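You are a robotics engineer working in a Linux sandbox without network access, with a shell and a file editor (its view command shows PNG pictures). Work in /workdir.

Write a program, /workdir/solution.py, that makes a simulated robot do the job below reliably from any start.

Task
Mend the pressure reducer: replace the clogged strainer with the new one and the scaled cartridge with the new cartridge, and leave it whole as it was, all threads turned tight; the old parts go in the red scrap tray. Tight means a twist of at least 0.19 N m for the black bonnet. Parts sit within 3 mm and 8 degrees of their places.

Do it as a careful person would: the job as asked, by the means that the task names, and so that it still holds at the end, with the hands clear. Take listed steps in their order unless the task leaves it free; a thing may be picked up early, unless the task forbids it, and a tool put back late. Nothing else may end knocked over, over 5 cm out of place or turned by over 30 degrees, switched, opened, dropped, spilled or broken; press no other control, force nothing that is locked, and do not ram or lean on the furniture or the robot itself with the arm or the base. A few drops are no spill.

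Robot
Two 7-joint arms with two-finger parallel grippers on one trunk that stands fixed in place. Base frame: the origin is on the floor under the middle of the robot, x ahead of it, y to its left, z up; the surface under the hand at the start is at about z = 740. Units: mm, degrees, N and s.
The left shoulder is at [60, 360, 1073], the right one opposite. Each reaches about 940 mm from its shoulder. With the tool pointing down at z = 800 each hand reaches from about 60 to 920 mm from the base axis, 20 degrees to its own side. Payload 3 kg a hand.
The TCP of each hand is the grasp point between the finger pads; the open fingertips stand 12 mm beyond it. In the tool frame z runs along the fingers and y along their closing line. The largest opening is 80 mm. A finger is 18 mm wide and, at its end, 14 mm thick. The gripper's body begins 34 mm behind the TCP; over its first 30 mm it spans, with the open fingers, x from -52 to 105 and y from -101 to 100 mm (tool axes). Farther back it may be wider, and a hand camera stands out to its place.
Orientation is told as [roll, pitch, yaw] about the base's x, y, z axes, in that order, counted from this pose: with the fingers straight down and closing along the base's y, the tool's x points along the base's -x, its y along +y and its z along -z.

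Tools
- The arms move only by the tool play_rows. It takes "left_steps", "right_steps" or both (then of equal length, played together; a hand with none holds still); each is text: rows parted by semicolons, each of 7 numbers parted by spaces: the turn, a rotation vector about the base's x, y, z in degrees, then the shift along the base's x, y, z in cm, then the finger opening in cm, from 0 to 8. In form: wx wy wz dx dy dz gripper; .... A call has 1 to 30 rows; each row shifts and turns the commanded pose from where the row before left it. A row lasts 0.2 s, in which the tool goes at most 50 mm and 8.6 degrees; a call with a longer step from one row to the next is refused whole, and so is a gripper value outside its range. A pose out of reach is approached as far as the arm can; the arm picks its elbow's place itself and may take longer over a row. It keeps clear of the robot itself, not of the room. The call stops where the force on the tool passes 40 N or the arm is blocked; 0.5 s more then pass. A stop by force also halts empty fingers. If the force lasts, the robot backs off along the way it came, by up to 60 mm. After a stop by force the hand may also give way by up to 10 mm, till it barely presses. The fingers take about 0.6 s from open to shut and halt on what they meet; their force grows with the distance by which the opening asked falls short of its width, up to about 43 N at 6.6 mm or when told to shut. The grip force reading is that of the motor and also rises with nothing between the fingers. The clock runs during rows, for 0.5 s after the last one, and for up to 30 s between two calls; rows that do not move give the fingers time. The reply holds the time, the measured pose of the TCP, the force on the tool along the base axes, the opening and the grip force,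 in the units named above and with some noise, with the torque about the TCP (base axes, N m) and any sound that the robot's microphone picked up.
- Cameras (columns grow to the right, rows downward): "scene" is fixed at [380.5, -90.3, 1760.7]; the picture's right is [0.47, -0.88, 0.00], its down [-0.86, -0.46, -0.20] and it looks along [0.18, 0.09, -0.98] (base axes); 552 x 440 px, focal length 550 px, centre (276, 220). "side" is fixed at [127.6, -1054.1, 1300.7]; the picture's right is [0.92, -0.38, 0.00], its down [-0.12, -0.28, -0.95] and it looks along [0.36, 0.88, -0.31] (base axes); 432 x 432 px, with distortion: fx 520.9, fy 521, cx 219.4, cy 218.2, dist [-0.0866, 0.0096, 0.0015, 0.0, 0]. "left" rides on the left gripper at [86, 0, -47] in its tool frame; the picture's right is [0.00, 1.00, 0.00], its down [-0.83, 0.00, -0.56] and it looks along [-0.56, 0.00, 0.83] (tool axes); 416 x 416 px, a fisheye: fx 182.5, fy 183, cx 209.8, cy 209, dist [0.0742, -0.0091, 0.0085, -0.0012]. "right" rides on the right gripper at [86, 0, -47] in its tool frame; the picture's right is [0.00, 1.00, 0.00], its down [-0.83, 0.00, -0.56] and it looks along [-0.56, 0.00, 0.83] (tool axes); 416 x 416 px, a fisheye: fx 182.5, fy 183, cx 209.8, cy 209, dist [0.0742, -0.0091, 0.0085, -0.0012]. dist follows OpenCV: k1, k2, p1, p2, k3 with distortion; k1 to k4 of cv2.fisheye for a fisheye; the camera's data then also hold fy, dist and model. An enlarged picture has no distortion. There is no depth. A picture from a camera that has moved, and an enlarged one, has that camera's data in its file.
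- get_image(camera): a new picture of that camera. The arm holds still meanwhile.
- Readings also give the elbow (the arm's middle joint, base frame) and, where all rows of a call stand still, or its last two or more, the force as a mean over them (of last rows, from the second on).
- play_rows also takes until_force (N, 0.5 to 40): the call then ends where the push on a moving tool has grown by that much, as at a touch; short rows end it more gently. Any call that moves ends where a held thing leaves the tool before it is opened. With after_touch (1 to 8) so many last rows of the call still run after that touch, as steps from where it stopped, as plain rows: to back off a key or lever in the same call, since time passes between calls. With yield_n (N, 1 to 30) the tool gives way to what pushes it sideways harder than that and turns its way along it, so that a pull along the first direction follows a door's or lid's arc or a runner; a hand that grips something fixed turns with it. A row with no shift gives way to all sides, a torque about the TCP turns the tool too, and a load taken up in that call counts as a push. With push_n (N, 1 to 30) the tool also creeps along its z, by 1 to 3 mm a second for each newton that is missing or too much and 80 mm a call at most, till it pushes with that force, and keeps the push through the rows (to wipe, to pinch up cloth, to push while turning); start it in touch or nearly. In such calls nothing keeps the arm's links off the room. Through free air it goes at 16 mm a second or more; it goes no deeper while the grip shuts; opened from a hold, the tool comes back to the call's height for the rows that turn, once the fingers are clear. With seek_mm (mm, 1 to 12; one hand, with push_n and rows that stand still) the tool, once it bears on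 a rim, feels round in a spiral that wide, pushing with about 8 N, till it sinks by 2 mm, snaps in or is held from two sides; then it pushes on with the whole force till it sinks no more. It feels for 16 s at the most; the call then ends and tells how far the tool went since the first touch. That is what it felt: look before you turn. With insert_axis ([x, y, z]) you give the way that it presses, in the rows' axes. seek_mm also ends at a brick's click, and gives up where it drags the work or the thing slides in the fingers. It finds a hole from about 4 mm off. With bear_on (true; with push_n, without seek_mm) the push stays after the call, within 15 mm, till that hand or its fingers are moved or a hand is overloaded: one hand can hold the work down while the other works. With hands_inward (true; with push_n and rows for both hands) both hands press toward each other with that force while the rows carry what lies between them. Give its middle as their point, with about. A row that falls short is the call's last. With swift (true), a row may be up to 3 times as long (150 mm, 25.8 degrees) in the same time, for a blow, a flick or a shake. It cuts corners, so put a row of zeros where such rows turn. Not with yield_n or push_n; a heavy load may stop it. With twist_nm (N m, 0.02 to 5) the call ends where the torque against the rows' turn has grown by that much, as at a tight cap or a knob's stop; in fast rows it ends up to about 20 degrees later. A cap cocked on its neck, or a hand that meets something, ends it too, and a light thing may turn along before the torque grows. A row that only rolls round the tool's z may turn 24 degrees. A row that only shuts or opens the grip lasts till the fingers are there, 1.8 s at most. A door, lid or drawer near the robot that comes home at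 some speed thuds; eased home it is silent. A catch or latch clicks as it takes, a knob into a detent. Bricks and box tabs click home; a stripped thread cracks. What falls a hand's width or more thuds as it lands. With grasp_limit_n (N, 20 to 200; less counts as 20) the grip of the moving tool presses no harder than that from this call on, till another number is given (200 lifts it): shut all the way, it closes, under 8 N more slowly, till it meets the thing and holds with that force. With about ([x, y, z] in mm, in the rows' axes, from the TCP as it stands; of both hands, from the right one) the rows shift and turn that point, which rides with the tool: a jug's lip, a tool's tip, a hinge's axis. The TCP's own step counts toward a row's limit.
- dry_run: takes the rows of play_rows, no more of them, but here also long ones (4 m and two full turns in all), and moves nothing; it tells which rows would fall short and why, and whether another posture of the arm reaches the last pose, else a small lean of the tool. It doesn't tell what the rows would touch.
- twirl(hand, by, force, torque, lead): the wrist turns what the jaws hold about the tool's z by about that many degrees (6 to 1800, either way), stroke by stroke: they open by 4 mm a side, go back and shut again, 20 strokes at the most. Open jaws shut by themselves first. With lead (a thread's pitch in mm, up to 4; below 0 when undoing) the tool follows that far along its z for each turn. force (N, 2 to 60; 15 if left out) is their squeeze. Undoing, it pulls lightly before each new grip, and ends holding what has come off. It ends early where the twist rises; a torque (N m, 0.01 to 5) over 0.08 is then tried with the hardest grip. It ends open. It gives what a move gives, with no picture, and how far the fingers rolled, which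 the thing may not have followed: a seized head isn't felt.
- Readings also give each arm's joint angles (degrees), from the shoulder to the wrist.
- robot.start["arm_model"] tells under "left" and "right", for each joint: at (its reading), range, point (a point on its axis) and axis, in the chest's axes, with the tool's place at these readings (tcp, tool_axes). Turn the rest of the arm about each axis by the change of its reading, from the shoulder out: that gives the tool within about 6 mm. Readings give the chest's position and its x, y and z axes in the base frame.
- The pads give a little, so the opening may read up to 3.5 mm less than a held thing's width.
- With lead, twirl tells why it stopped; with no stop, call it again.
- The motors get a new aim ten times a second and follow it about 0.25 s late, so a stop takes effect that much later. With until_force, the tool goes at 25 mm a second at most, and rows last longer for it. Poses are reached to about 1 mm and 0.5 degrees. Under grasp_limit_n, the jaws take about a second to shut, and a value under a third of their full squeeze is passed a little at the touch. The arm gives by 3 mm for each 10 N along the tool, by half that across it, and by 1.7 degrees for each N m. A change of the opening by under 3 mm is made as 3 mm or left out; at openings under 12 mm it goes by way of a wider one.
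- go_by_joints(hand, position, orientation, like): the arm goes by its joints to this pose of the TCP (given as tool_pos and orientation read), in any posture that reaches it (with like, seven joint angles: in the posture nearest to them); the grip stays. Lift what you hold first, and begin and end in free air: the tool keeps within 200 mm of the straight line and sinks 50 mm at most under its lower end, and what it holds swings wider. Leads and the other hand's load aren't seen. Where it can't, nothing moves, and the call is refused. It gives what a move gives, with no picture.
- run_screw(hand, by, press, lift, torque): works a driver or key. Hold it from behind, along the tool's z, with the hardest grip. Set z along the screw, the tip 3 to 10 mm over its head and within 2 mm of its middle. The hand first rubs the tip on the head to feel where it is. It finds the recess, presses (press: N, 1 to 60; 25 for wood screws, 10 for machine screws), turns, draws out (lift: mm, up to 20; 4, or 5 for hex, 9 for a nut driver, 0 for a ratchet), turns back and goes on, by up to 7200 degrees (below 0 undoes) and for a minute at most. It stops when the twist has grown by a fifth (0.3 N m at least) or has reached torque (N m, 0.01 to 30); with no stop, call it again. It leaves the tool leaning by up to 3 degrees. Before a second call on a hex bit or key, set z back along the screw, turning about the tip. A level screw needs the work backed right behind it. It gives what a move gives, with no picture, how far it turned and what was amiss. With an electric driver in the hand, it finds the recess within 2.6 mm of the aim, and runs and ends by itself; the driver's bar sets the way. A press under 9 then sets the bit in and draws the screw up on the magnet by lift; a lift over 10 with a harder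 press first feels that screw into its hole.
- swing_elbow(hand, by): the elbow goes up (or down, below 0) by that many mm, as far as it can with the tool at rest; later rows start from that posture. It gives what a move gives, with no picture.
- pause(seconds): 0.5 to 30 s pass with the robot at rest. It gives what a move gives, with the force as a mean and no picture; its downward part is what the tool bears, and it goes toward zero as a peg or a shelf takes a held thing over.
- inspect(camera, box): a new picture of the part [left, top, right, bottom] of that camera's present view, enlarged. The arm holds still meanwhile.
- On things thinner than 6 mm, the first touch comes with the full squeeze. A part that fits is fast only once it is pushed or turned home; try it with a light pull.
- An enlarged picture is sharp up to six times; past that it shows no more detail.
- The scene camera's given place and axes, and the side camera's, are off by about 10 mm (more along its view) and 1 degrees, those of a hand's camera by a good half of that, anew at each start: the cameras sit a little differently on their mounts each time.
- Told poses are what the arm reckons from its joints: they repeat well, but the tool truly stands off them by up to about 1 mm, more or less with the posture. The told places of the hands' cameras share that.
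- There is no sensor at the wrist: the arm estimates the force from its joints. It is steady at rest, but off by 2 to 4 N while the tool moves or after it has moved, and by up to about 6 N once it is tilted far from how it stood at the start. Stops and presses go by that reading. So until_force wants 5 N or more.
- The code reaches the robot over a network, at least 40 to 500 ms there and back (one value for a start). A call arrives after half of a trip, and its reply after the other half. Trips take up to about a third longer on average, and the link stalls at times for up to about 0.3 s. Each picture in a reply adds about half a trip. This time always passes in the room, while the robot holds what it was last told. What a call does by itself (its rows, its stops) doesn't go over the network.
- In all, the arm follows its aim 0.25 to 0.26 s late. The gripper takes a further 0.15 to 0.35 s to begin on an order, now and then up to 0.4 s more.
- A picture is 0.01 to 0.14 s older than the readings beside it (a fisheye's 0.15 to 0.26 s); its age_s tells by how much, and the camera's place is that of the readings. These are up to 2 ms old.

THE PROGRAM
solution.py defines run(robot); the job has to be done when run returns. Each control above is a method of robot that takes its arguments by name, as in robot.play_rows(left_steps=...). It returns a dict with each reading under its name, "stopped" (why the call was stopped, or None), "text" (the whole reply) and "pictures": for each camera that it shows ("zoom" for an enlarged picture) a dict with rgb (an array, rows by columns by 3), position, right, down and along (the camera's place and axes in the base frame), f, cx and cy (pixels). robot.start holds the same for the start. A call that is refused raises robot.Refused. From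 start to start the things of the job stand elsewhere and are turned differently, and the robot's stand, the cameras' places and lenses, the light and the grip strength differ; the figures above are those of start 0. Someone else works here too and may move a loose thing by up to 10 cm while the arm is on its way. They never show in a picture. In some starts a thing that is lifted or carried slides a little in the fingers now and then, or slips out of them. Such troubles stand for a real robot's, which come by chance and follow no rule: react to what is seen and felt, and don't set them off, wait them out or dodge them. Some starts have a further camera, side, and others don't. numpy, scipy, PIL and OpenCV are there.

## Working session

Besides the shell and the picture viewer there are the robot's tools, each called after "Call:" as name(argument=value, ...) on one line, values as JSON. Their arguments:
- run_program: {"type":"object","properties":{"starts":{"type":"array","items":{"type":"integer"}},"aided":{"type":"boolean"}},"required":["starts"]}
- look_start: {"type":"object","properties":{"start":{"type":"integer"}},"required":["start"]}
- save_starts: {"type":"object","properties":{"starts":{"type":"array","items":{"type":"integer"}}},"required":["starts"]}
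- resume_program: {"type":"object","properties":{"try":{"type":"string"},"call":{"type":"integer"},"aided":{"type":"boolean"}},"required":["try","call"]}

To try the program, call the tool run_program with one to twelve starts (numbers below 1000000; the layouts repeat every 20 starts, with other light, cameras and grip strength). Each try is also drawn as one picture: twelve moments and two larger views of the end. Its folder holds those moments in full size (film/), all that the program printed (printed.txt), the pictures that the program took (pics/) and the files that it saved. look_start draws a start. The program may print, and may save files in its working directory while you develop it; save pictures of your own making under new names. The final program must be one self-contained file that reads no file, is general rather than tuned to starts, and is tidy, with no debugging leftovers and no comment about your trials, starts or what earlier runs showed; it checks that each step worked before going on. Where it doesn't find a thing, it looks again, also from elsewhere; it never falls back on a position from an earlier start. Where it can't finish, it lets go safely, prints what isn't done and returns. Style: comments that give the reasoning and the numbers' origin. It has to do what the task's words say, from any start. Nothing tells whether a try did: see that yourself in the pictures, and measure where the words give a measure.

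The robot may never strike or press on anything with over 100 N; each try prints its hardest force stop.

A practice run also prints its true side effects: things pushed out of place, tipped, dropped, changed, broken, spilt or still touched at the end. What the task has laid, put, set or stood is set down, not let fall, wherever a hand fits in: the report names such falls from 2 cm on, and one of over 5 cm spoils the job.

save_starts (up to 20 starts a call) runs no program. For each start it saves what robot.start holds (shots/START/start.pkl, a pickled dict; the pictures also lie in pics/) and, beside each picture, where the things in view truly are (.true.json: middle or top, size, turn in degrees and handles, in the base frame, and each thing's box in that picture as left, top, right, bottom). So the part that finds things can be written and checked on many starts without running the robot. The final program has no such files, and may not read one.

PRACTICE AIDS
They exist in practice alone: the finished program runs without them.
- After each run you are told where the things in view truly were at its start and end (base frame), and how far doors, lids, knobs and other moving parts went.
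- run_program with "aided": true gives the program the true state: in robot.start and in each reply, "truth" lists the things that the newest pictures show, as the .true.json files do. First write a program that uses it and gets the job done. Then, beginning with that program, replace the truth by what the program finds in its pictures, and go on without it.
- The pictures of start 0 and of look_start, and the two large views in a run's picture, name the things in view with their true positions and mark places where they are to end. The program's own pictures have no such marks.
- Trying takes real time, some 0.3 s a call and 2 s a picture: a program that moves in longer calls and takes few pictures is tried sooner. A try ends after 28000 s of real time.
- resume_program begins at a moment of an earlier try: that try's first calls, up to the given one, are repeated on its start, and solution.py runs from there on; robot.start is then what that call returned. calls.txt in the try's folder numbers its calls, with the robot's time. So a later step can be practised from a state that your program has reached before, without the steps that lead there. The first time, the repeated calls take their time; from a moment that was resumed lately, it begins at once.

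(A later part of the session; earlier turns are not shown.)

```bash
cd /workdir; cat dev/src/p2.py | sed -n 520,1040p
```

```text
                    self.lost[name] = last
                    refuted.append((body, score))
        return False

    def find_lost(self):
        while self.lost:
            name, last = next(iter(self.lost.items()))
            if not self.find(name, self.bench.top & ~ndimage.binary_dilation(self.bench.clutter, disc(2))):
                if name == self.fallen or not (self.in_valve(last) or self.in_tray(last)):
                    raise GiveUp(f'the {name} is nowhere to be seen')
                self.things[name] = self.lost.pop(name)   # it has gone nowhere else, so it is hidden there
            if name == self.fallen:
                # In its fall it may have knocked the top part off the valve.
                self.fallen = None
                stack = [other for other in self.things if other in PARTS and other not in self.loose()]
                if stack and name not in stack:
                    self.recheck(max(stack, key=lambda other: self.things[other].skin(61)[:, 2].max()))

    def find_tray(self):
        bench = self.bench
        for view in self.views(bench.tray.centre if bench.tray else bench.centre):
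            if tray := fit_tray(view, bench.ground, self.others('tray')):
                bench.tray = tray
                return
        raise GiveUp('the scrap tray is nowhere to be seen')

    def find_bonnet(self):
        """From 340 mm up, above all that stands on the bench, over the middle and then to the sides."""
        arm, part = self.arm, PARTS['bonnet']
        ground = lattice(np.arange(300, 850, 4), np.arange(-500, 500, 4), [NOMINAL_BENCH + part.seat])
        for x, y in ((620, -30), (560, 130), (560, -200), (700, -100)):
            arm.go([x, y * arm.mirror, NOMINAL_BENCH + 340], [0, 0, 0], step=35)
            wide = self.wide()
            for guess in suggestions(wide, part, ground, [UP], 3) if arm.mat is not None else []:
                view = self.zoom(guess)
                body, score = fit(view, guess, [], frame(unit(guess.centre - view.eye)) @ np.diag([14, 14, 40]), 1)
                if score > SURE:
                    return view, body
        raise GiveUp('the pressure reducer is nowhere to be seen')

    def find_valve(self):
        """Gives the point of the bench under the valve. Seeing the bonnet from many sides tells that,
        and how the camera truly sits."""
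        arm, (view, bonnet) = self.arm, self.find_bonnet()
        sightings = [(view, bonnet.centre)]
        # Turns tell the camera's place across the tool, leans along it. The last number is the distance.
        for roll, yaw, away in ((0, 0, 190), (0, -50, 130), (30, 0, 130), (-30, 0, 130), (0, 0, 85),
                                (0, 60, 110), (0, 120, 110), (0, 180, 110)):
            angles = arm.mirror * np.array([roll, 0, yaw])
            with contextlib.suppress(OutOfReach):
                arm.go(bonnet.centre - away * attitude(angles)[:, 2], angles)
            view = self.zoom(bonnet)
            seen, score = fit(view, bonnet, [], np.diag([12, 12, 12]), 1)
            if score > SURE:
                sightings.append((view, seen.centre))
                arm.mount, centre = calibrate(sightings)
                bonnet = Body.about(BONNET, centre, UP)
        if len(sightings) < 7:
            raise Trouble('the camera could not be calibrated')
        arm.go([*arm.aim[:2], NOMINAL_BENCH + 300], [0, 0, 0])
        return bonnet.foot - UP * PARTS['bonnet'].seat

    def choose(self, poses, room, shape):
        """The best pose that is clear and in reach, or None. A short turn of the wrist counts a little."""
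        now = self.arm.aim_angles[2]
        poses = [Pose(pos, angles, cost + 0.02 * abs(angles[2] - now) + 0.01 * abs(angles[2]))
                 for pos, angles, cost in poses]
        for _, pose in itertools.islice(ranked(poses, room, shape), 60):
            if self.arm.reaches(pose.pos, pose.angles, max(pose.pos[2] + 60, self.free_height())):
                return pose
        return None

    def feel_bench(self):
        """The camera tells heights to 2 mm, and the fingertips have no more than that to spare. So they
        touch the mat. Gives its level."""
        arm, bench = self.arm, self.bench
        arm.opening = 20
        poses = [Pose(spot + 22 * UP, np.array([0, 0, yaw]), cost)   # the fingertips start 10 mm over the mat
                 for spot, cost in bench.spots([arm]) for yaw in (0, 90)]
        if pose := self.choose(poses, self.room(), hand_shape(arm.opening) + 8 * UP):
            self.travel(pose.pos + UP * max(PARTS[name].solid.height for name in NEW), pose.angles)
            self.glance()
            if arm.go(pose.pos, step=4, until_force=8):
                raise Trouble('the hand met something on the way down')
            touched = arm.go(pose.pos - 16 * UP, step=1, until_force=6)
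            arm.go(arm.pos - 3 * UP, step=1)   # the stop lets the hand ease off; this presses with 9 N at most
            level = arm.pos[2] - 12
            arm.go(pose.pos)
            if touched and abs(level - bench.level) < 4.5:
                return level
        return bench.level   # something was under the fingers, so the camera's word has to do

    def survey(self):
        """Maps the bench. Nothing is taken apart unless all that the job needs is at hand."""
        left, right, centres, views = self.left, self.right, {}, []
        self.bench, self.things, self.lost = None, {}, {}
        self.arm.rise(NOMINAL_BENCH + 300)
        for self.arm, other in ((left, right), (right, left)):
            other.go(other.rest, [0, 0, 0], step=35)
            centres[self.arm] = centre = self.find_valve()
        for vantage in reversed(VANTAGES[:4]):
            right.go(centre + vantage, step=30)
            views.append(self.wide())
        self.bench = bench = Bench(centre, views)
        self.things = {name: self.seated(name) for name in PARTS if name not in NEW}
        self.things['valve'] = Body(VALVE, centre + UP * VALVE_FOOT)
        self.things['pipes'] = Body.about(PIPES, centre + UP * PIPES_HEIGHT, direction(90, bench.pipe_heading))
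        self.find_tray()
        bench.clutter &= within(bench.ground, *bench.tray, TRAY_HALF) < -14
        for name in NEW:
            self.lost[name] = Body(PARTS[name].solid, centre)
            if not self.find(name, bench.top):
                raise GiveUp(f'the {name} is nowhere to be seen')
            bench.explain(self.things[name])
        self.take_arm_for(centre)
        # All heights, and both cameras, are corrected by what the fingers feel.
        level = self.feel_bench()
        for arm, seen in centres.items():
            arm.mount[:3] += UP * (level - seen[2]) @ arm.last_wide.told
        rise = UP * (level - bench.level)
        bench.centre, bench.ground = centre + rise, bench.ground + rise
        bench.tray = Tray(bench.tray.centre + rise, bench.tray.heading)
        self.things = {name: body.carried(np.eye(3), rise) for name, body in self.things.items()}


# -------------------------------------------------------------------------------------------- job

# The steps in the leaflet's order.
TAKE_OFF = [('take off', name) for name in ('bonnet', 'spring plate', 'spring', 'slip ring')]
SCRAP = [('scrap', name) for name in OLD]
REBUILD = [('fit', name) for name in (*NEW, 'slip ring', 'spring', 'spring plate', 'bonnet')] + [('tighten', 'bonnet')]


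class Job(Scene):
    """Plans the grasps and the places for the parts, and works through the steps."""

    def __init__(self, robot):
        super().__init__(robot)
        self.emptied, self.tight = False, False
        self.fit_grip = False   # whether the right hand took the held part upright, by its hold

    # Planning

    def room_for(self, body, without=None):
        """The room without the body itself, and without the valve if it stands in that."""
        stacked = body.upright and self.in_valve(body)
        return self.bench.room([other for other in self.things.values() if other is not body and other is not without
                                and not (stacked and self.in_valve(other))])

    def placings(self, point):
        """Poses that stand the held part on that point, as nearly upright as the bench lets the gripper
        lean. A lean under 2 degrees is mere noise."""
        lean, floor = lean_of(self.in_hand.axis), self.bench.level - point[2]
        fingers = hand_shape(0)[len(GRIPPER):]
        for pitch in np.linspace(lean if abs(lean) > 2 else 0, 0, 40):
            rot = attitude([0, pitch, 0])
            body = self.in_hand.carried(rot, 0)
            rise = max(body.solid.rest(body.axis) - body.centre[2], floor + 0.2 - (fingers @ rot[2]).min())
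            if rise + (GRIPPER @ rot[2]).min() > floor + 2:
                break
        offset = [-body.foot[0], -body.foot[1], rise]
        return [Pose(point + turn([0, 0, yaw]) @ offset, np.array([0, pitch, yaw]), 0)
                for yaw in self.arm.mirror * YAWS]

    def setting_shape(self):
        """The hand as it lets go, with its part; all 1 mm up, since the part is meant to touch."""
        return self.shape(opening_for(self.held)) - UP

    def elbow_room(self, extra):
        """How well the hand gets at all the loose parts and into the tray, with extra bodies standing about."""
        scrapped = {name: Body(PARTS[name].solid, end) for name, end in zip(OLD, self.bench.tray_ends())}
        wanted = {**scrapped, **self.loose(), **extra}
        bodies, total = {*self.things.values(), *wanted.values()}, 0
        for name, body in wanted.items():
            best = next(ranked(grasps(name, body), self.bench.room(bodies - {body}), fingers_for(name)), None)
            total += min(best[0], AMPLE) if best else -100
        return total

    def parking_place(self):
        """A point of the mat, and a pose for it, that leave the hand room at this part and the others."""
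        bench, shape = self.bench, self.setting_shape()
        room, ample = self.room(), self.elbow_room({}) + AMPLE - 0.1
        at_centre = self.placings(bench.centre)
        places = []
        fallen = [body.centre for body in self.loose().values() if not body.upright and not self.in_tray(body)]
        for spot, cost in bench.spots([self.arm, self.right]):
            cost += sum(0.2 * max(0, SWEEP - math.dist(spot, centre)) for centre in fallen)
            poses = [Pose(pos + spot - bench.centre, angles, cost) for pos, angles, _ in at_centre]
            if room.clearance(Body(self.in_hand.solid, spot + UP).skin(61)) > 8:
                places += [(merit, spot, pose) for merit, pose in itertools.islice(ranked(poses, room, shape), 1)]
        places.sort(key=lambda place: -place[0])
        rated = []
        for _, spot, pose in places[:100]:
            left = self.elbow_room({self.held: self.in_hand.carried(attitude(pose.angles), pose.pos)})
            rated.append((left, spot))
            if left >= ample:
                if chosen := self.choose(self.placings(spot), room, shape):
                    return spot, chosen
        for _, spot in sorted(rated, key=lambda place: -place[0])[:10]:
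            if chosen := self.choose(self.placings(spot), room, shape):
                return spot, chosen
        raise Trouble(f'there is no room for the {self.held} on the mat')

    # Handling

    def hover(self, body, pos):
        """Over a grasp, with the fingertips 13 mm above the part and the camera far enough to see it whole."""
        return pos + UP * max(45, body.skin(61)[:, 2].max() + 25 - pos[2])

    def grasp(self, name, without=None):
        """The best pose to take the part in, as things stand or with that other body gone."""
        body = self.things[name]
        return self.choose(grasps(name, body, self.arm.mirror), self.room_for(body, without), fingers_for(name))

    def shove(self, name):
        """Moves the part with the shut fingers; it has to be found anew then. False if there is no way."""
        arm, body = self.arm, self.things[name]
        arm.opening = 0
        ways = shoves(name, body, self.room_for(body), self.room(), self.bench.edge, arm.mirror)
        for pose, shift, press in itertools.islice(ways, 60):
            if arm.reaches(pose.pos, pose.angles, self.free_height()):
                self.travel(self.hover(body, pose.pos) if press else pose.pos, pose.angles)
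                self.lose(name)
                if press and arm.go(pose.pos - 2 * UP, step=1.5, until_force=5):
                    arm.go(arm.pos - 2 * UP, step=1)   # some 6 N
                arm.go(arm.aim + shift, step=3, until_force=20)
                arm.go(arm.pos - 3 * unit(shift) + 3 * UP)
                return True
        return False

    def plan_pick(self, name):
        """What to take, and how. If the hand has no room at the part, a loose one in the way goes first,
        or the part is pushed into the open, or else its neighbours are cleared away one by one."""
        if pose := self.grasp(name):
            return name, pose
        centre = self.things[name].centre
        near = sorted((math.dist(body.centre, centre), other) for other, body in self.loose().items() if other != name)
        movable = [(other, pose) for away, other in near if away < SWEEP and (pose := self.grasp(other))]
        for other, pose in movable:
            if self.grasp(name, self.things[other]):
                return other, pose
        if self.shove(name):
            raise Trouble(f'the {name} had to be pushed into the open')
        if not movable:
            raise GiveUp(f'there is no room for the hand at the {name}')
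        return movable[0]

    def pick(self, name):
        """Takes the part, or one that is in its way, after a last look from right over it."""
        self.take_arm_for(self.things[name].centre)
        name, pose = self.plan_pick(name)
        arm, body = self.arm, self.things[name]
        arm.opening = opening_for(name)
        self.travel(self.hover(body, pose.pos), pose.angles)
        self.glance()
        if not self.measure(name, tilt=3 if body.upright else 6):
            self.lose(name)
            raise Trouble('it is not where it was')
        body = self.things[name]
        alike = [other for other in grasps(name, body, arm.mirror) if np.linalg.norm(other.angles - pose.angles) < 8]
        if not (pose := next(ranked(alike, self.room_for(body), fingers_for(name)), [0, None])[1]):
            raise Trouble('it needs another grasp')
        arm.go([*pose.pos[:2], arm.aim[2]], pose.angles)
        if arm.go(pose.pos, step=4, until_force=8):
            if arm.pos[2] > pose.pos[2] + 2.5:
                self.lose(name)
                raise Trouble('the fingers met something')
            arm.go(arm.pos + 1.2 * UP, pose.angles)
        x, y, z = ((body.skin(1) - pose.pos) @ attitude(pose.angles)).T
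        self.width = 2 * abs(y[(abs(x) < 9) & (abs(z - PAD) < 9)]).max(initial=0)
        arm.grip(0)
        self.held, self.fit_grip = name, self.things.pop(name).upright and arm is self.right
        self.in_hand = body.carried(arm.rot.T, -arm.pos @ arm.rot)
        if name in REVERSIBLE and self.in_hand.axis[2] > 0:
            self.in_hand = self.in_hand.reversed()
        if not self.gripping():
            raise Trouble('the fingers missed it')

    def bring_over(self, pose):
        """Carries the held part over that pose, to 12 mm above all that is under it there."""
        skin = self.in_hand.carried(attitude(pose.angles), pose.pos).skin(23)
        self.travel(pose.pos + UP * (max(0, self.room().rise(skin)[1]) + 12), pose.angles)

    def lower(self, point):
        """Lowers the held part onto that point until it touches. Gives how far short it ended."""
        arm = self.arm
        self.measure_held()
        pos, angles, _ = min(self.placings(point), key=lambda pose: abs(pose.angles[2] - arm.aim_angles[2]))
        pos = pos + arm.aim - arm.pos
        arm.go([*pos[:2], arm.aim[2] - 5], angles, step=4)
        # At 7.5 mm a second the stop comes within 2 mm, or 6 N, of the touch.
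        arm.go(pos - 1.5 * UP, step=1.5, until_force=6)
        return self.height_over(point)

    def height_over(self, point):
        body = self.measure_held()
        return body.centre[2] - body.solid.rest(body.axis) - point[2]

    def release(self):
        """Takes the load off, lets go, rises, and looks how the part stands."""
        arm, name, body = self.arm, self.held, self.carried()
        arm.go([*arm.aim[:2], max(arm.aim[2], arm.pos[2]) + 0.4])
        arm.grip(opening_for(name))
        self.held, self.things[name] = None, Body(body.solid, body.foot) if body.tilt < 25 else body
        arm.rise(self.hover(body, arm.aim)[2])
        if not self.measure(name, (7, 7, 7), 6):
            self.lose(name)

    def park(self):
        """Stands the held part on the mat."""
        spot, pose = self.parking_place()
        self.bring_over(pose)
        self.glance()
        if self.lower(spot) > 6:
            self.bench.clutter |= np.linalg.norm(self.bench.ground - spot, axis=-1) < 15
            raise Trouble('it met something on the way down')
        self.release()

    def scrap(self):
        """Stands the held part in the tray, after a look whether that is still in its place."""
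        bench = self.bench
        # If the other part lies in the way, this one is laid on top of it.
        for over, end in itertools.product((0, 20, 40), bench.tray_ends()):
            if pose := self.choose(self.placings(end + UP * over), self.room(), self.setting_shape()):
                break
        else:
            raise GiveUp(f'there is no room for the {self.held} in the tray')
        self.bring_over(pose._replace(pos=pose.pos + UP * TRAY_HEIGHT))
        before = bench.tray_ends()
        self.find_tray()
        if max(min(math.dist(end, old) for old in before) for end in bench.tray_ends()) > 5:
            raise Trouble('the tray has been moved')
        self.glance()
        self.bring_over(pose)
        if self.lower(end) > over + 15:
            raise Trouble('it met something on the way down')
        self.release()

    def fit(self):
        """Sets the held part in its seat; the bonnet on its thread."""
        name, arm = self.held, self.arm
        part, target = PARTS[name], self.seated(name, THREAD_LENGTH * (name == 'bonnet'))
        if pose := self.choose(self.placings(target.foot), self.room_for(target), fingers_for(name)):
            self.bring_over(pose)
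            # What guides it is seen from the same posture as the part, so the arm's own error drops out.
            self.measure(part.onto, (3, 3, 3), 1)
            guide = self.things[part.onto]
            seat = np.array([*(guide.foot + guide.axis * guide.solid.height)[:2], target.foot[2]])
            short = self.lower(seat)
            if short > part.doubt:
                arm.play([[0] * 6] * 5, push_n=5, seek_mm=2.5, insert_axis=[0, 0, -1])
                short = self.height_over(seat)
            if short <= part.doubt:
                self.release()
                return
        print(f'{name}: it does not go home as it is held')
        self.park()

    def on_thread(self, body):
        highest = self.seated('bonnet', THREAD_LENGTH + PARTS['bonnet'].doubt)
        return self.in_valve(body) and body.tilt < 5 and body.foot[2] < highest.foot[2]

    def holds_on_thread(self):
        return self.held == 'bonnet' and self.on_thread(self.carried())

    def regrip(self, yaw, opening, **options):
        """Lets go of the bonnet, turns the hand back round it to that yaw, and closes to that opening."""
        arm = self.arm
        arm.grip(self.width + 12)
        arm.go(angles=[0, 0, arm.aim_angles[2]])
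        arm.go(angles=[0, 0, yaw], swing=22)
        arm.grip(opening, **options)

    def unscrew(self):
        """Turns the bonnet out as far as its height asks for; a light pull then tells that it is free."""
        arm = self.arm
        loose = self.seated('bonnet', THREAD_LENGTH).foot[2]
        for _ in range(3):
            goal = arm.aim[2] + max(loose - self.measure_held().foot[2], 0) + 0.4
            while arm.aim[2] < goal:
                self.regrip(YAWS[0], 0)
                arm.go(arm.aim + UP * THREAD_PITCH * np.ptp(YAWS) / 360, [0, 0, YAWS[-1]], swing=15)
            pos, angles = arm.aim, arm.aim_angles
            if not arm.go(pos + 10 * UP, step=2, until_force=10):
                return
            arm.go(pos, angles)
        raise GiveUp('the bonnet does not come off')

    def take_off(self):
        if self.holds_on_thread():
            self.unscrew()
        self.park()

    def feel_twist(self):
        """The twist that the bonnet bears. It is reckoned from the joints, so it counts from that of the
        open hand; and it sags each time the pads slip, so three readings in seven have to reach it."""
        arm, twists = self.arm, []
        self.regrip(96, self.width + 12)
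        arm.go(angles=[0, 0, 90], swing=3)
        idle = arm.torque[2]
        arm.grip(0)
        for yaw in range(84, 47, -6):
            arm.go(angles=[0, 0, yaw], swing=3)
            twists.append(arm.torque[2] - idle)
        return sorted(twists)[-3]

    def tighten(self):
        """Turns the bonnet home, in half turns: the thread takes seven, and as many again are allowed.

        Under a squeeze of 28 N the pads slip at 0.6 N m and so spare the thread. The twist reading
        strays by 0.3 N m, so it only counts once the bonnet is seen to sit on its shoulder and to sink no
        more: a half turn lowers a loose one by 1 mm, and the camera tells that to 0.2 mm. It then has
        to bear 0.25 N m, a third more than the task asks.
        """
        arm, home, before = self.arm, self.seated('bonnet').foot[2], math.inf
        hold = arm.aim[2] - self.carried().foot[2]
        for _ in range(14):
            self.regrip(140, 0, grasp_limit_n=28)
            foot = self.measure_held().foot[2]
            if foot < home + 1.5 and before - foot < 0.35 and (twist := self.feel_twist()) > 0.25:
                print(f'The bonnet sinks no more and bears a twist of {twist:.2f} N m.')
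                self.tight = True
                self.release()
                return
            before = foot
            arm.go([*arm.aim[:2], max(foot - THREAD_PITCH / 2, home) + hold], [0, 0, -40], swing=12)
        raise GiveUp('the bonnet does not turn tight')

    # The whole

    def is_done(self, verb, name):
        """Whether the part was last seen as that step leaves it."""
        body = self.things.get(name)
        if body is None:
            return False
        if verb == 'take off':
            return body.upright and not self.in_valve(body)
        if verb == 'scrap':
            return self.in_tray(body)
        if name == 'bonnet':
            return self.on_thread(body) and (self.tight or verb == 'fit')
        off = body.foot - self.seated(name).foot
        return abs(off[2]) < PARTS[name].doubt and np.linalg.norm(off[:2]) < 4 and body.tilt < 7

    def undone(self):
        steps = SCRAP + REBUILD if self.emptied else TAKE_OFF + SCRAP
        return [step for step in steps if not self.is_done(*step)] + ([] if self.emptied else REBUILD)

    def recover(self):
        """After a trouble: opens fingers that hold nothing or can't lift it, and rises."""
        arm = self.arm
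        arm.read(self.robot.pause(seconds=2))
        if self.held and (not self.gripping() or self.holds_on_thread()):
            self.lost[self.held], self.fallen, self.held = self.carried(), self.held, None
        if not self.held:
            arm.grip(min(80, max(arm.opening, arm.gap + 20)))
        arm.rise(arm.aim[2] + 30, step=8)

    def work_through(self, steps):
        """Works on the first step that isn't done, or has come undone, till all are; with 20 goes to spare."""
        doing = {'take off': self.take_off, 'scrap': self.scrap, 'fit': self.fit, 'tighten': self.tighten}
        troubled = False
        for _ in range(len(steps) + 21):
            try:
                if troubled:
                    troubled = False
                    self.recover()
                self.arm.unwind()
                self.find_lost()
                verb, name = next((step for step in steps if not self.is_done(*step)), (None, None))
                if verb is None:
                    return
                if not self.held:
                    self.pick(name)
                # A part that lay, or was only in the way, is first stood on the mat.
                doing[verb]() if self.held == name and self.fit_grip else self.park()
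                self.doubted.clear()
            except Trouble as trouble:
                print(f'Trouble: {trouble}')
                troubled = True
        raise GiveUp('it keeps going wrong')

    def mend(self):
        for _ in range(4):
            try:
                self.survey()
                break
            except Trouble as trouble:
                print(f'Trouble: {trouble}')
        else:
            raise GiveUp('the bench could not be mapped')
        self.work_through(TAKE_OFF + SCRAP)
        self.emptied = True
        self.work_through(REBUILD)
        for name in OLD:
            self.recheck(name)
        self.work_through(SCRAP)

    def withdraw(self):
        """Sets down what the hand still holds, on the mat or else right where it is, and lifts the hand clear."""
        arm, hitches = self.arm, (Trouble, GiveUp, self.robot.Refused)
        with contextlib.suppress(*hitches):
            if self.held and self.gripping() and not self.holds_on_thread():
                self.park()
        with contextlib.suppress(*hitches):
            if self.held and self.gripping():
                arm.go([*arm.aim[:2], self.bench.level + 12], step=2, until_force=6)
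        with contextlib.suppress(*hitches):
            if self.held:
                arm.grip(80)
            arm.rise(NOMINAL_BENCH + 300)


def run(robot):
    job = Job(robot)
    try:
        job.mend()
        print('Done.')
    except Exception as reason:   # whatever it was, the hand must not be left holding a part
        print(f'Stopped: {reason}. Not done:', ', '.join(f'{verb} the {name}' for verb, name in job.undone()))
    job.withdraw()
```

```bash
cd /workdir; cat dev/src/p1.py | sed -n 1,330p
```

```text
"""Mends the pressure reducer by the hand cameras and by touch.

The leaflet gives the order: bonnet, spring plate, spring and slip ring come off and are stood on the
mat, the old cartridge and strainer go in the scrap tray, and the valve is built up again with the new
ones. The right arm does the work; the left one only fetches what has got out of its reach.

One routine finds all the parts, on the bench and in the fingers: colour gives a rough place, and the
edges of the known shape give the exact one. A step only counts as done once its part has been seen
as the step should leave it. A part that slips out or is moved is looked for, stood up and taken again.

Units are mm, degrees and N. Places are in the base frame; a "height" counts from the bench top.
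"""
import contextlib
import functools
import heapq
import itertools
import math
from collections import namedtuple

import cv2
import numpy as np
from scipy import ndimage, optimize
from scipy.spatial.transform import Rotation

UP = np.array([0.0, 0.0, 1.0])
DOWN = np.diag([-1.0, 1.0, -1.0])   # the tool's axes at orientation [0, 0, 0]
NOMINAL_BENCH = 740.0               # from the task; it only starts the search and is then measured


class Trouble(Exception):
    """A step went wrong in a way that a new look and another go can mend."""


class OutOfReach(Trouble):
    """The arm fell short of where it was sent."""


class GiveUp(Exception):
    """The job can't be finished."""


def unit(v):
    return v / np.maximum(np.linalg.norm(v, axis=-1, keepdims=True), 1e-9)


def turn(degrees):
    return Rotation.from_rotvec(degrees, degrees=True).as_matrix()


def attitude(angles):
    """The tool's axes for [roll, pitch, yaw]."""
    return Rotation.from_euler('xyz', angles, degrees=True).as_matrix() @ DOWN


def frame(axis):
    """Some right-handed axes whose third is the given one."""
    x = unit(np.cross([0, 1, 0] if abs(axis[1]) < 0.9 else [1, 0, 0], axis))
    return np.column_stack([x, np.cross(axis, x), axis])


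def direction(tilt, heading):
    tilt, heading = math.radians(tilt), math.radians(heading)
    return np.array([math.sin(tilt) * math.cos(heading), math.sin(tilt) * math.sin(heading), math.cos(tilt)])


def angle(a, b):
    return math.degrees(math.acos(np.clip(a @ b, -1, 1)))


def lattice(*axes):
    return np.stack(np.meshgrid(*axes, indexing='ij'), -1).reshape(-1, len(axes))


def within(points, centre, heading, half):
    """How far inside a level rectangle the points lie; below zero outside it."""
    ways = np.column_stack([direction(90, heading), direction(90, heading + 90)])
    return (half - abs((points - centre) @ ways)).min(-1)


def disc(radius):
    return cv2.getStructuringElement(cv2.MORPH_ELLIPSE, (2 * int(radius) + 1,) * 2)


def sample(image, uv):
    """The image between its pixels, zero outside. remap limits a map's sides, hence the folding."""
    flat = uv.reshape(-1, 2).astype(np.float32)
    folded = np.pad(flat, ((0, 1024 - len(flat) % 1024), (0, 0))).reshape(-1, 1024, 2)
    values = cv2.remap(image, folded, None, cv2.INTER_LINEAR)
    return values.reshape(-1, *image.shape[2:])[:len(flat)].reshape(*uv.shape[:-1], *image.shape[2:])


# ------------------------------------------------------------------------------------------ parts

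# Ranges of log(red / green), log(blue / green) and log(brightest), each counted from the mat's own
# colour, which takes out the lamp and the camera's cast. They span each paint from light to shade.
COLOURS = {
    'green': [((-0.5, 0.13), (-0.8, 0.16), (-1.1, 0.6))],
    'black': [((-9, 9), (-9, 9), (-9, -0.55)), ((0.14, 0.5), (-0.35, 0.5), (-9, 0.1))],   # and its grey sheen
    'brass': [((0.27, 0.66), (-9, -0.25), (-1.2, 9))],
    'yellow': [((0.3, 0.6), (-9, -0.4), (-0.8, 9))],
    'red': [((0.8, 9), (-1.1, 0.4), (-1.2, 9))],
    'brown': [((0.52, 0.95), (-1.3, -0.05), (-1.3, 0.65))],
    'white': [((0.13, 0.42), (-0.1, 0.32), (0.05, 9))],
    'blue': [((-9, 0.2), (0.38, 9), (-1.4, 9))],
    'dull': [((-0.3, 0.5), (-0.9, 0.3), (-1.0, 9))],   # mesh and scale, which look much like the mat
}


class Solid:
    """A turned shape. The outline runs from the foot up the outside as (radius, z, colour to the next).
    If it only stands in for a finer shape, guises holds that at its different turns."""

    CELL = 0.2
    CLARITY = 1.0   # how much of its edges shows at best

    def __init__(self, outline, guises=None):
        self.rz, self.guises = np.array([corner[:2] for corner in outline], float), guises or [self]
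        self.radius, self.height = self.rz.max(0)
        section = np.zeros((int(self.height / self.CELL) + 5, int(self.radius / self.CELL) + 4), np.uint8)
        cv2.fillPoly(section, [np.round(self.rz / self.CELL + [0, 1]).astype(np.int32)], 1)
        # Shrunk by a cell, so that a point on the skin does not hide itself.
        self.section = cv2.erode(section, np.ones((3, 3), np.uint8), borderType=cv2.BORDER_REFLECT) > 0
        skin, paint = [], []
        for (*start, colour), (*end, _) in zip(outline, outline[1:]):
            for r, z in np.linspace(start, end, int(math.dist(start, end) / 0.6) + 2):
                skin.append(self.circle(r, z, 0.6))
                paint += [colour] * len(skin[-1])
        self.skin, self.paint = np.vstack(skin), np.array(paint)
        self.colours = sorted(set(paint) - {''})

    @staticmethod
    def circle(r, z, step):
        around = np.linspace(0, 2 * math.pi, int(2 * math.pi * r / step), endpoint=False)
        return np.column_stack([r * np.cos(around), r * np.sin(around), np.full(len(around), z)])

    def inside(self, points):
        rows, columns = self.section.shape
        r = np.minimum(np.hypot(points[..., 0], points[..., 1]) / self.CELL + 0.5, columns - 1)
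        z = np.clip(points[..., 2] / self.CELL + 1.5, 0, rows - 1)
        return self.section[z.astype(int), r.astype(int)]

    def rest(self, axis):
        """How high its middle lies when it touches a level top with its axis so."""
        r, z = self.rz.T
        return np.max(r * math.hypot(*axis[:2]) - (z - self.height / 2) * axis[2])

    def edges(self, eye, step):
        """Points and tangents of its rims, and of its flanks as seen from the eye (own axes)."""
        points = [self.circle(r, z, step) for r, z in self.rz]
        tangents = [unit(np.cross(UP, rim)) for rim in points]
        bearing, away = math.atan2(eye[1], eye[0]), math.hypot(eye[0], eye[1])
        for (r0, z0), (r1, z1) in zip(self.rz, self.rz[1:]):
            if z1 - z0 < 2:
                continue
            reach = r0 + (r1 - r0) / (z1 - z0) * (eye[2] - z0)
            if abs(reach) < away:
                for side in (bearing + math.acos(reach / away), bearing - math.acos(reach / away)):
                    ends = np.array([[r * math.cos(side), r * math.sin(side), z] for r, z in ((r0, z0), (r1, z1))])
                    points.append(np.linspace(*ends, int((z1 - z0) / step) + 2)[1:-1])
                    tangents.append(np.tile(unit(ends[1] - ends[0]), (len(points[-1]), 1)))
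        return np.vstack(points), np.vstack(tangents)

    @functools.cache
    def template(self, polar):
        """Its look from far off at this angle to its axis, as (colour, places, weight of each).

        Places lie along and across the axis from its middle. Each colour counts for the part where
        it belongs and against it just outside, so that a big patch of that colour scores little.
        """
        points = self.skin - [0, 0, self.height / 2]
        order = np.argsort(points @ direction(polar, 0))
        half = int(math.hypot(self.radius, self.height / 2)) + 8
        cells = np.round(np.column_stack([points @ direction(polar - 90, 0), points[:, 1]])).astype(int) + half
        picture = np.full((2 * half + 1,) * 2, '-', self.paint.dtype)
        picture[tuple(cells[order].T)] = self.paint[order]
        gap, nearest = ndimage.distance_transform_edt(picture == '-', return_indices=True)
        inner = {c: np.argwhere(picture == c) for c in self.colours if np.sum(picture == c) > 25}
        total = sum(math.sqrt(len(cells)) for cells in inner.values())
        marks = []
        for colour, cells in inner.items():
            outer = np.argwhere((gap > 1.5) & (gap < 5) & (picture[tuple(nearest)] == colour))
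            share = math.sqrt(len(cells)) / total
            for places, weight in ((cells, share), (outer, -0.7 * share)):
                if len(places) > 10 and (weight > 0 or colour != 'dull'):
                    places = np.random.default_rng(0).permutation(places)[:40] - half
                    marks.append((colour, places.astype(np.float32), weight / len(places)))
        return marks


class Coil(Solid):
    """The spring's wire, with its end at a share of a turn: seven turns, of which the outer ones are closed."""

    OUTLINE = [(0, 0, 'red'), (12, 0.5, 'red'), (12, 39.5, 'red'), (8.6, 40, ''), (8.6, 1, ''), (0, 1, '')]
    MIDDLE, WIRE, TURNS, HEIGHTS = 10.3, 1.8, (0, 0.75, 6.25, 7), (2, 3.8, 36.2, 38)
    CLARITY = 0.8   # many of its edges are red on red

    def __init__(self, share):
        super().__init__(self.OUTLINE)
        self.share = share

    def wire(self, turns):
        around = 2 * math.pi * (turns + self.share)
        return np.stack([self.MIDDLE * np.cos(around), self.MIDDLE * np.sin(around),
                         np.interp(turns, self.TURNS, self.HEIGHTS)], -1)

    def inside(self, points):
        inside = abs(np.hypot(points[..., 0], points[..., 1]) - self.MIDDLE) < self.WIRE
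        x, y, z = points[inside].T
        share = np.arctan2(y, x) / (2 * math.pi) - self.share
        turns = np.clip(share + np.round(np.interp(z, self.HEIGHTS, self.TURNS) - share), 0, self.TURNS[-1])
        inside[inside] = np.linalg.norm(points[inside] - self.wire(turns), axis=-1) < self.WIRE - self.CELL
        return inside

    def edges(self, eye, step):
        turns = np.arange(0, self.TURNS[-1], step / (2 * math.pi * self.MIDDLE))
        middle = self.wire(turns)
        tangents = unit(self.wire(turns + 0.001) - middle)
        aside = self.WIRE * unit(np.cross(tangents, eye - middle))
        return np.vstack([middle + aside, middle - aside]), np.vstack([tangents, tangents])


class Body:
    """A solid at a place: the middle of its foot and the way from there to its top."""

    def __init__(self, solid, foot, axis=UP):
        self.solid, self.foot, self.axis = solid, np.array(foot, float), np.array(axis, float)
        self.rot = frame(self.axis)
        self.centre = self.foot + self.axis * solid.height / 2
        self.tilt = angle(self.axis, UP)
        self.upright = self.tilt < 12

    @classmethod
    def about(cls, solid, centre, axis):
        return cls(solid, centre - axis * solid.height / 2, axis)

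    def inside(self, points):
        return self.solid.inside((points - self.foot) @ self.rot)

    def skin(self, every):
        return self.foot + self.solid.skin[::every] @ self.rot.T

    def nudged(self, change):
        """Shifted by the first three numbers and tipped about its middle by the last two."""
        return Body.about(self.solid, self.centre + change[:3], turn(self.rot[:, :2] @ change[3:]) @ self.axis)

    def carried(self, rot, shift):
        return Body(self.solid, rot @ self.foot + shift, rot @ self.axis)

    def shaped(self, solid):
        return Body(solid, self.foot, self.axis)

    def reversed(self):
        return Body.about(self.solid, self.centre, -self.axis)


# The outlines were measured in enlarged pictures from the hand camera, to about 0.2 mm.
def strainer(mesh, flange):
    return Solid([(0, 0, mesh), (14.2, 1.1, mesh), (14.2, 30, flange), (19, 30.3, flange), (19, 38.6, flange),
                  (13.3, 39, flange), (12.1, 37.8, ''), (12.1, 30, ''), (0, 30, '')])


def cartridge(barrel, metal):
    return Solid([(0, 0, barrel), (11.6, 1.5, barrel), (11.6, 34, 'black'), (19, 34.5, 'black'), (19, 39.5, 'black'),
                  (13.9, 40, metal), (14, 42, metal), (13, 43, metal), (7.6, 43, metal), (7.6, 57.5, metal),
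                  (6.1, 59, metal), (0, 59, '')])


BONNET = Solid([(0, 0, 'black'), (24.4, 0.2, 'black'), (24.7, 32.8, 'black'), (21.8, 36, 'black'), (18.1, 36, 'black'),
                (18.1, 85, 'black'), (16.1, 87, 'black'), (6.8, 87, 'brass'), (6.7, 92, 'brass'), (4, 92.4, 'brass'),
                (3.9, 101.6, 'brass'), (0, 102, '')])
RING = Solid([(14.5, 0.7, 'yellow'), (19, 0.4, 'yellow'), (19, 7.6, 'yellow'), (15.3, 8, 'yellow'),
              (14.5, 7.2, 'yellow'), (14.5, 0.7, '')])
SPRING = Solid(Coil.OUTLINE, [Coil(eighth / 8) for eighth in range(8)])
PLATE = Solid([(0, 0, 'brass'), (6, 0, 'brass'), (7.4, 1.4, 'brass'), (7.4, 7, 'brass'), (12.4, 7.3, 'brass'),
               (12.5, 10, 'brass'), (11.5, 11, 'brass'), (7, 11, 'brass'), (7, 21, 'brass'), (6, 22, 'brass'),
               (0, 22, '')])
VALVE = Solid([(0, 0, 'brass'), (22.8, 0, 'brass'), (23, 38, 'brass'), (21, 40, 'brass'), (19.5, 40, 'brass'),
               (19.5, 51, 'brass'), (18.5, 52, 'brass'), (16.2, 52, 'brass'), (15, 50.7, ''), (15, 36, ''),
               (0, 36, '')])
PIPES = Solid([(0, 0, ''), (11, 0, ''), (11, 39, ''), (18, 39, ''), (18, 55, ''), (14.5, 55, ''), (14.5, 139, ''),
               (18, 139, ''), (18, 155, ''), (11, 155, ''), (11, 194, ''), (0, 194, '')])
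VALVE_FOOT, PIPES_HEIGHT = 22, 42
BASE_HALF, BASE_HEIGHT = np.array([92, 37]), 6            # the blue plate under the valve
TRAY_HALF, TRAY_HEIGHT, TRAY_FLOOR = np.array([57.5, 45]), 28, 4
THREAD_PITCH, THREAD_LENGTH = 2, 7

# key: the colour that it is sought by. seat: the height of its foot in the whole valve, and onto: what
# guides it there. hold: how far up from its foot the fingers end, 2 mm over what is wider or under it.
# waist: where it is taken when it has fallen over. doubt: how far off a measured height may be.
Part = namedtuple('Part', 'solid key seat onto hold waist doubt')
PARTS = {
    'bonnet': Part(BONNET, 'black', 66, 'valve', 61, 72, 2.5),
    'spring plate': Part(PLATE, 'brass', 125, 'spring', 12.8, 9, 2.5),
    'spring': Part(SPRING, 'red', 92, 'new cartridge', 27, 20, 4),
    'slip ring': Part(RING, 'yellow', 89, 'new cartridge', 1.8, 4, 2),
    'old cartridge': Part(cartridge('dull', 'dull'), 'black', 49, 'old strainer', 45, 37, 2.5),
    'old strainer': Part(strainer('brown', 'brown'), 'brown', 44, 'valve', 32, 34, 2.5),
    'new strainer': Part(strainer('dull', 'white'), 'white', 44, 'valve', 32, 34, 2.5),
    'new cartridge': Part(cartridge('blue', 'brass'), 'black', 49, 'new strainer', 45, 37, 2.5),
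}
OLD, NEW = ('old cartridge', 'old strainer'), ('new strainer', 'new cartridge')
REVERSIBLE = ('spring', 'slip ring')


def attitudes(tilts, step):
    """Axes that stand upright, on their heads, and at these tilts all round, that many degrees apart."""
    return [UP, -UP, *(direction(tilt, heading) for tilt in tilts
                       for heading in np.arange(0, 360, step / math.sin(math.radians(tilt))))]


# By their outlines the parts come to rest at tilts of 50 to 120 degrees; less, if they lean on something.
FEW_AXES, MANY_AXES = attitudes((50, 80, 100, 120), 30), attitudes((10, 21, 35, 50, 65, 79, 93, 107, 120), 6)


# ----------------------------------------------------------------------------------------- vision

class Hand:
    """Where the fingers and the gripper's body hide things from the camera."""

    def __init__(self, pos, rot, gap):
        self.pos, self.rot, self.gap = pos, rot, gap

    def inside(self, points):
        x, y, z = np.moveaxis((points - self.pos) @ self.rot, -1, 0)
        out = abs(y) - self.gap / 2
        finger = (abs(x) < 10) & (z < 13) & (out > 0.3 * np.maximum(-z - 14, 0) - 0.5)
        return finger & (out < 15 + np.clip(-z - 3, 0, 14)) | (abs(x) < 24) & (z < -32)


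class View:
```

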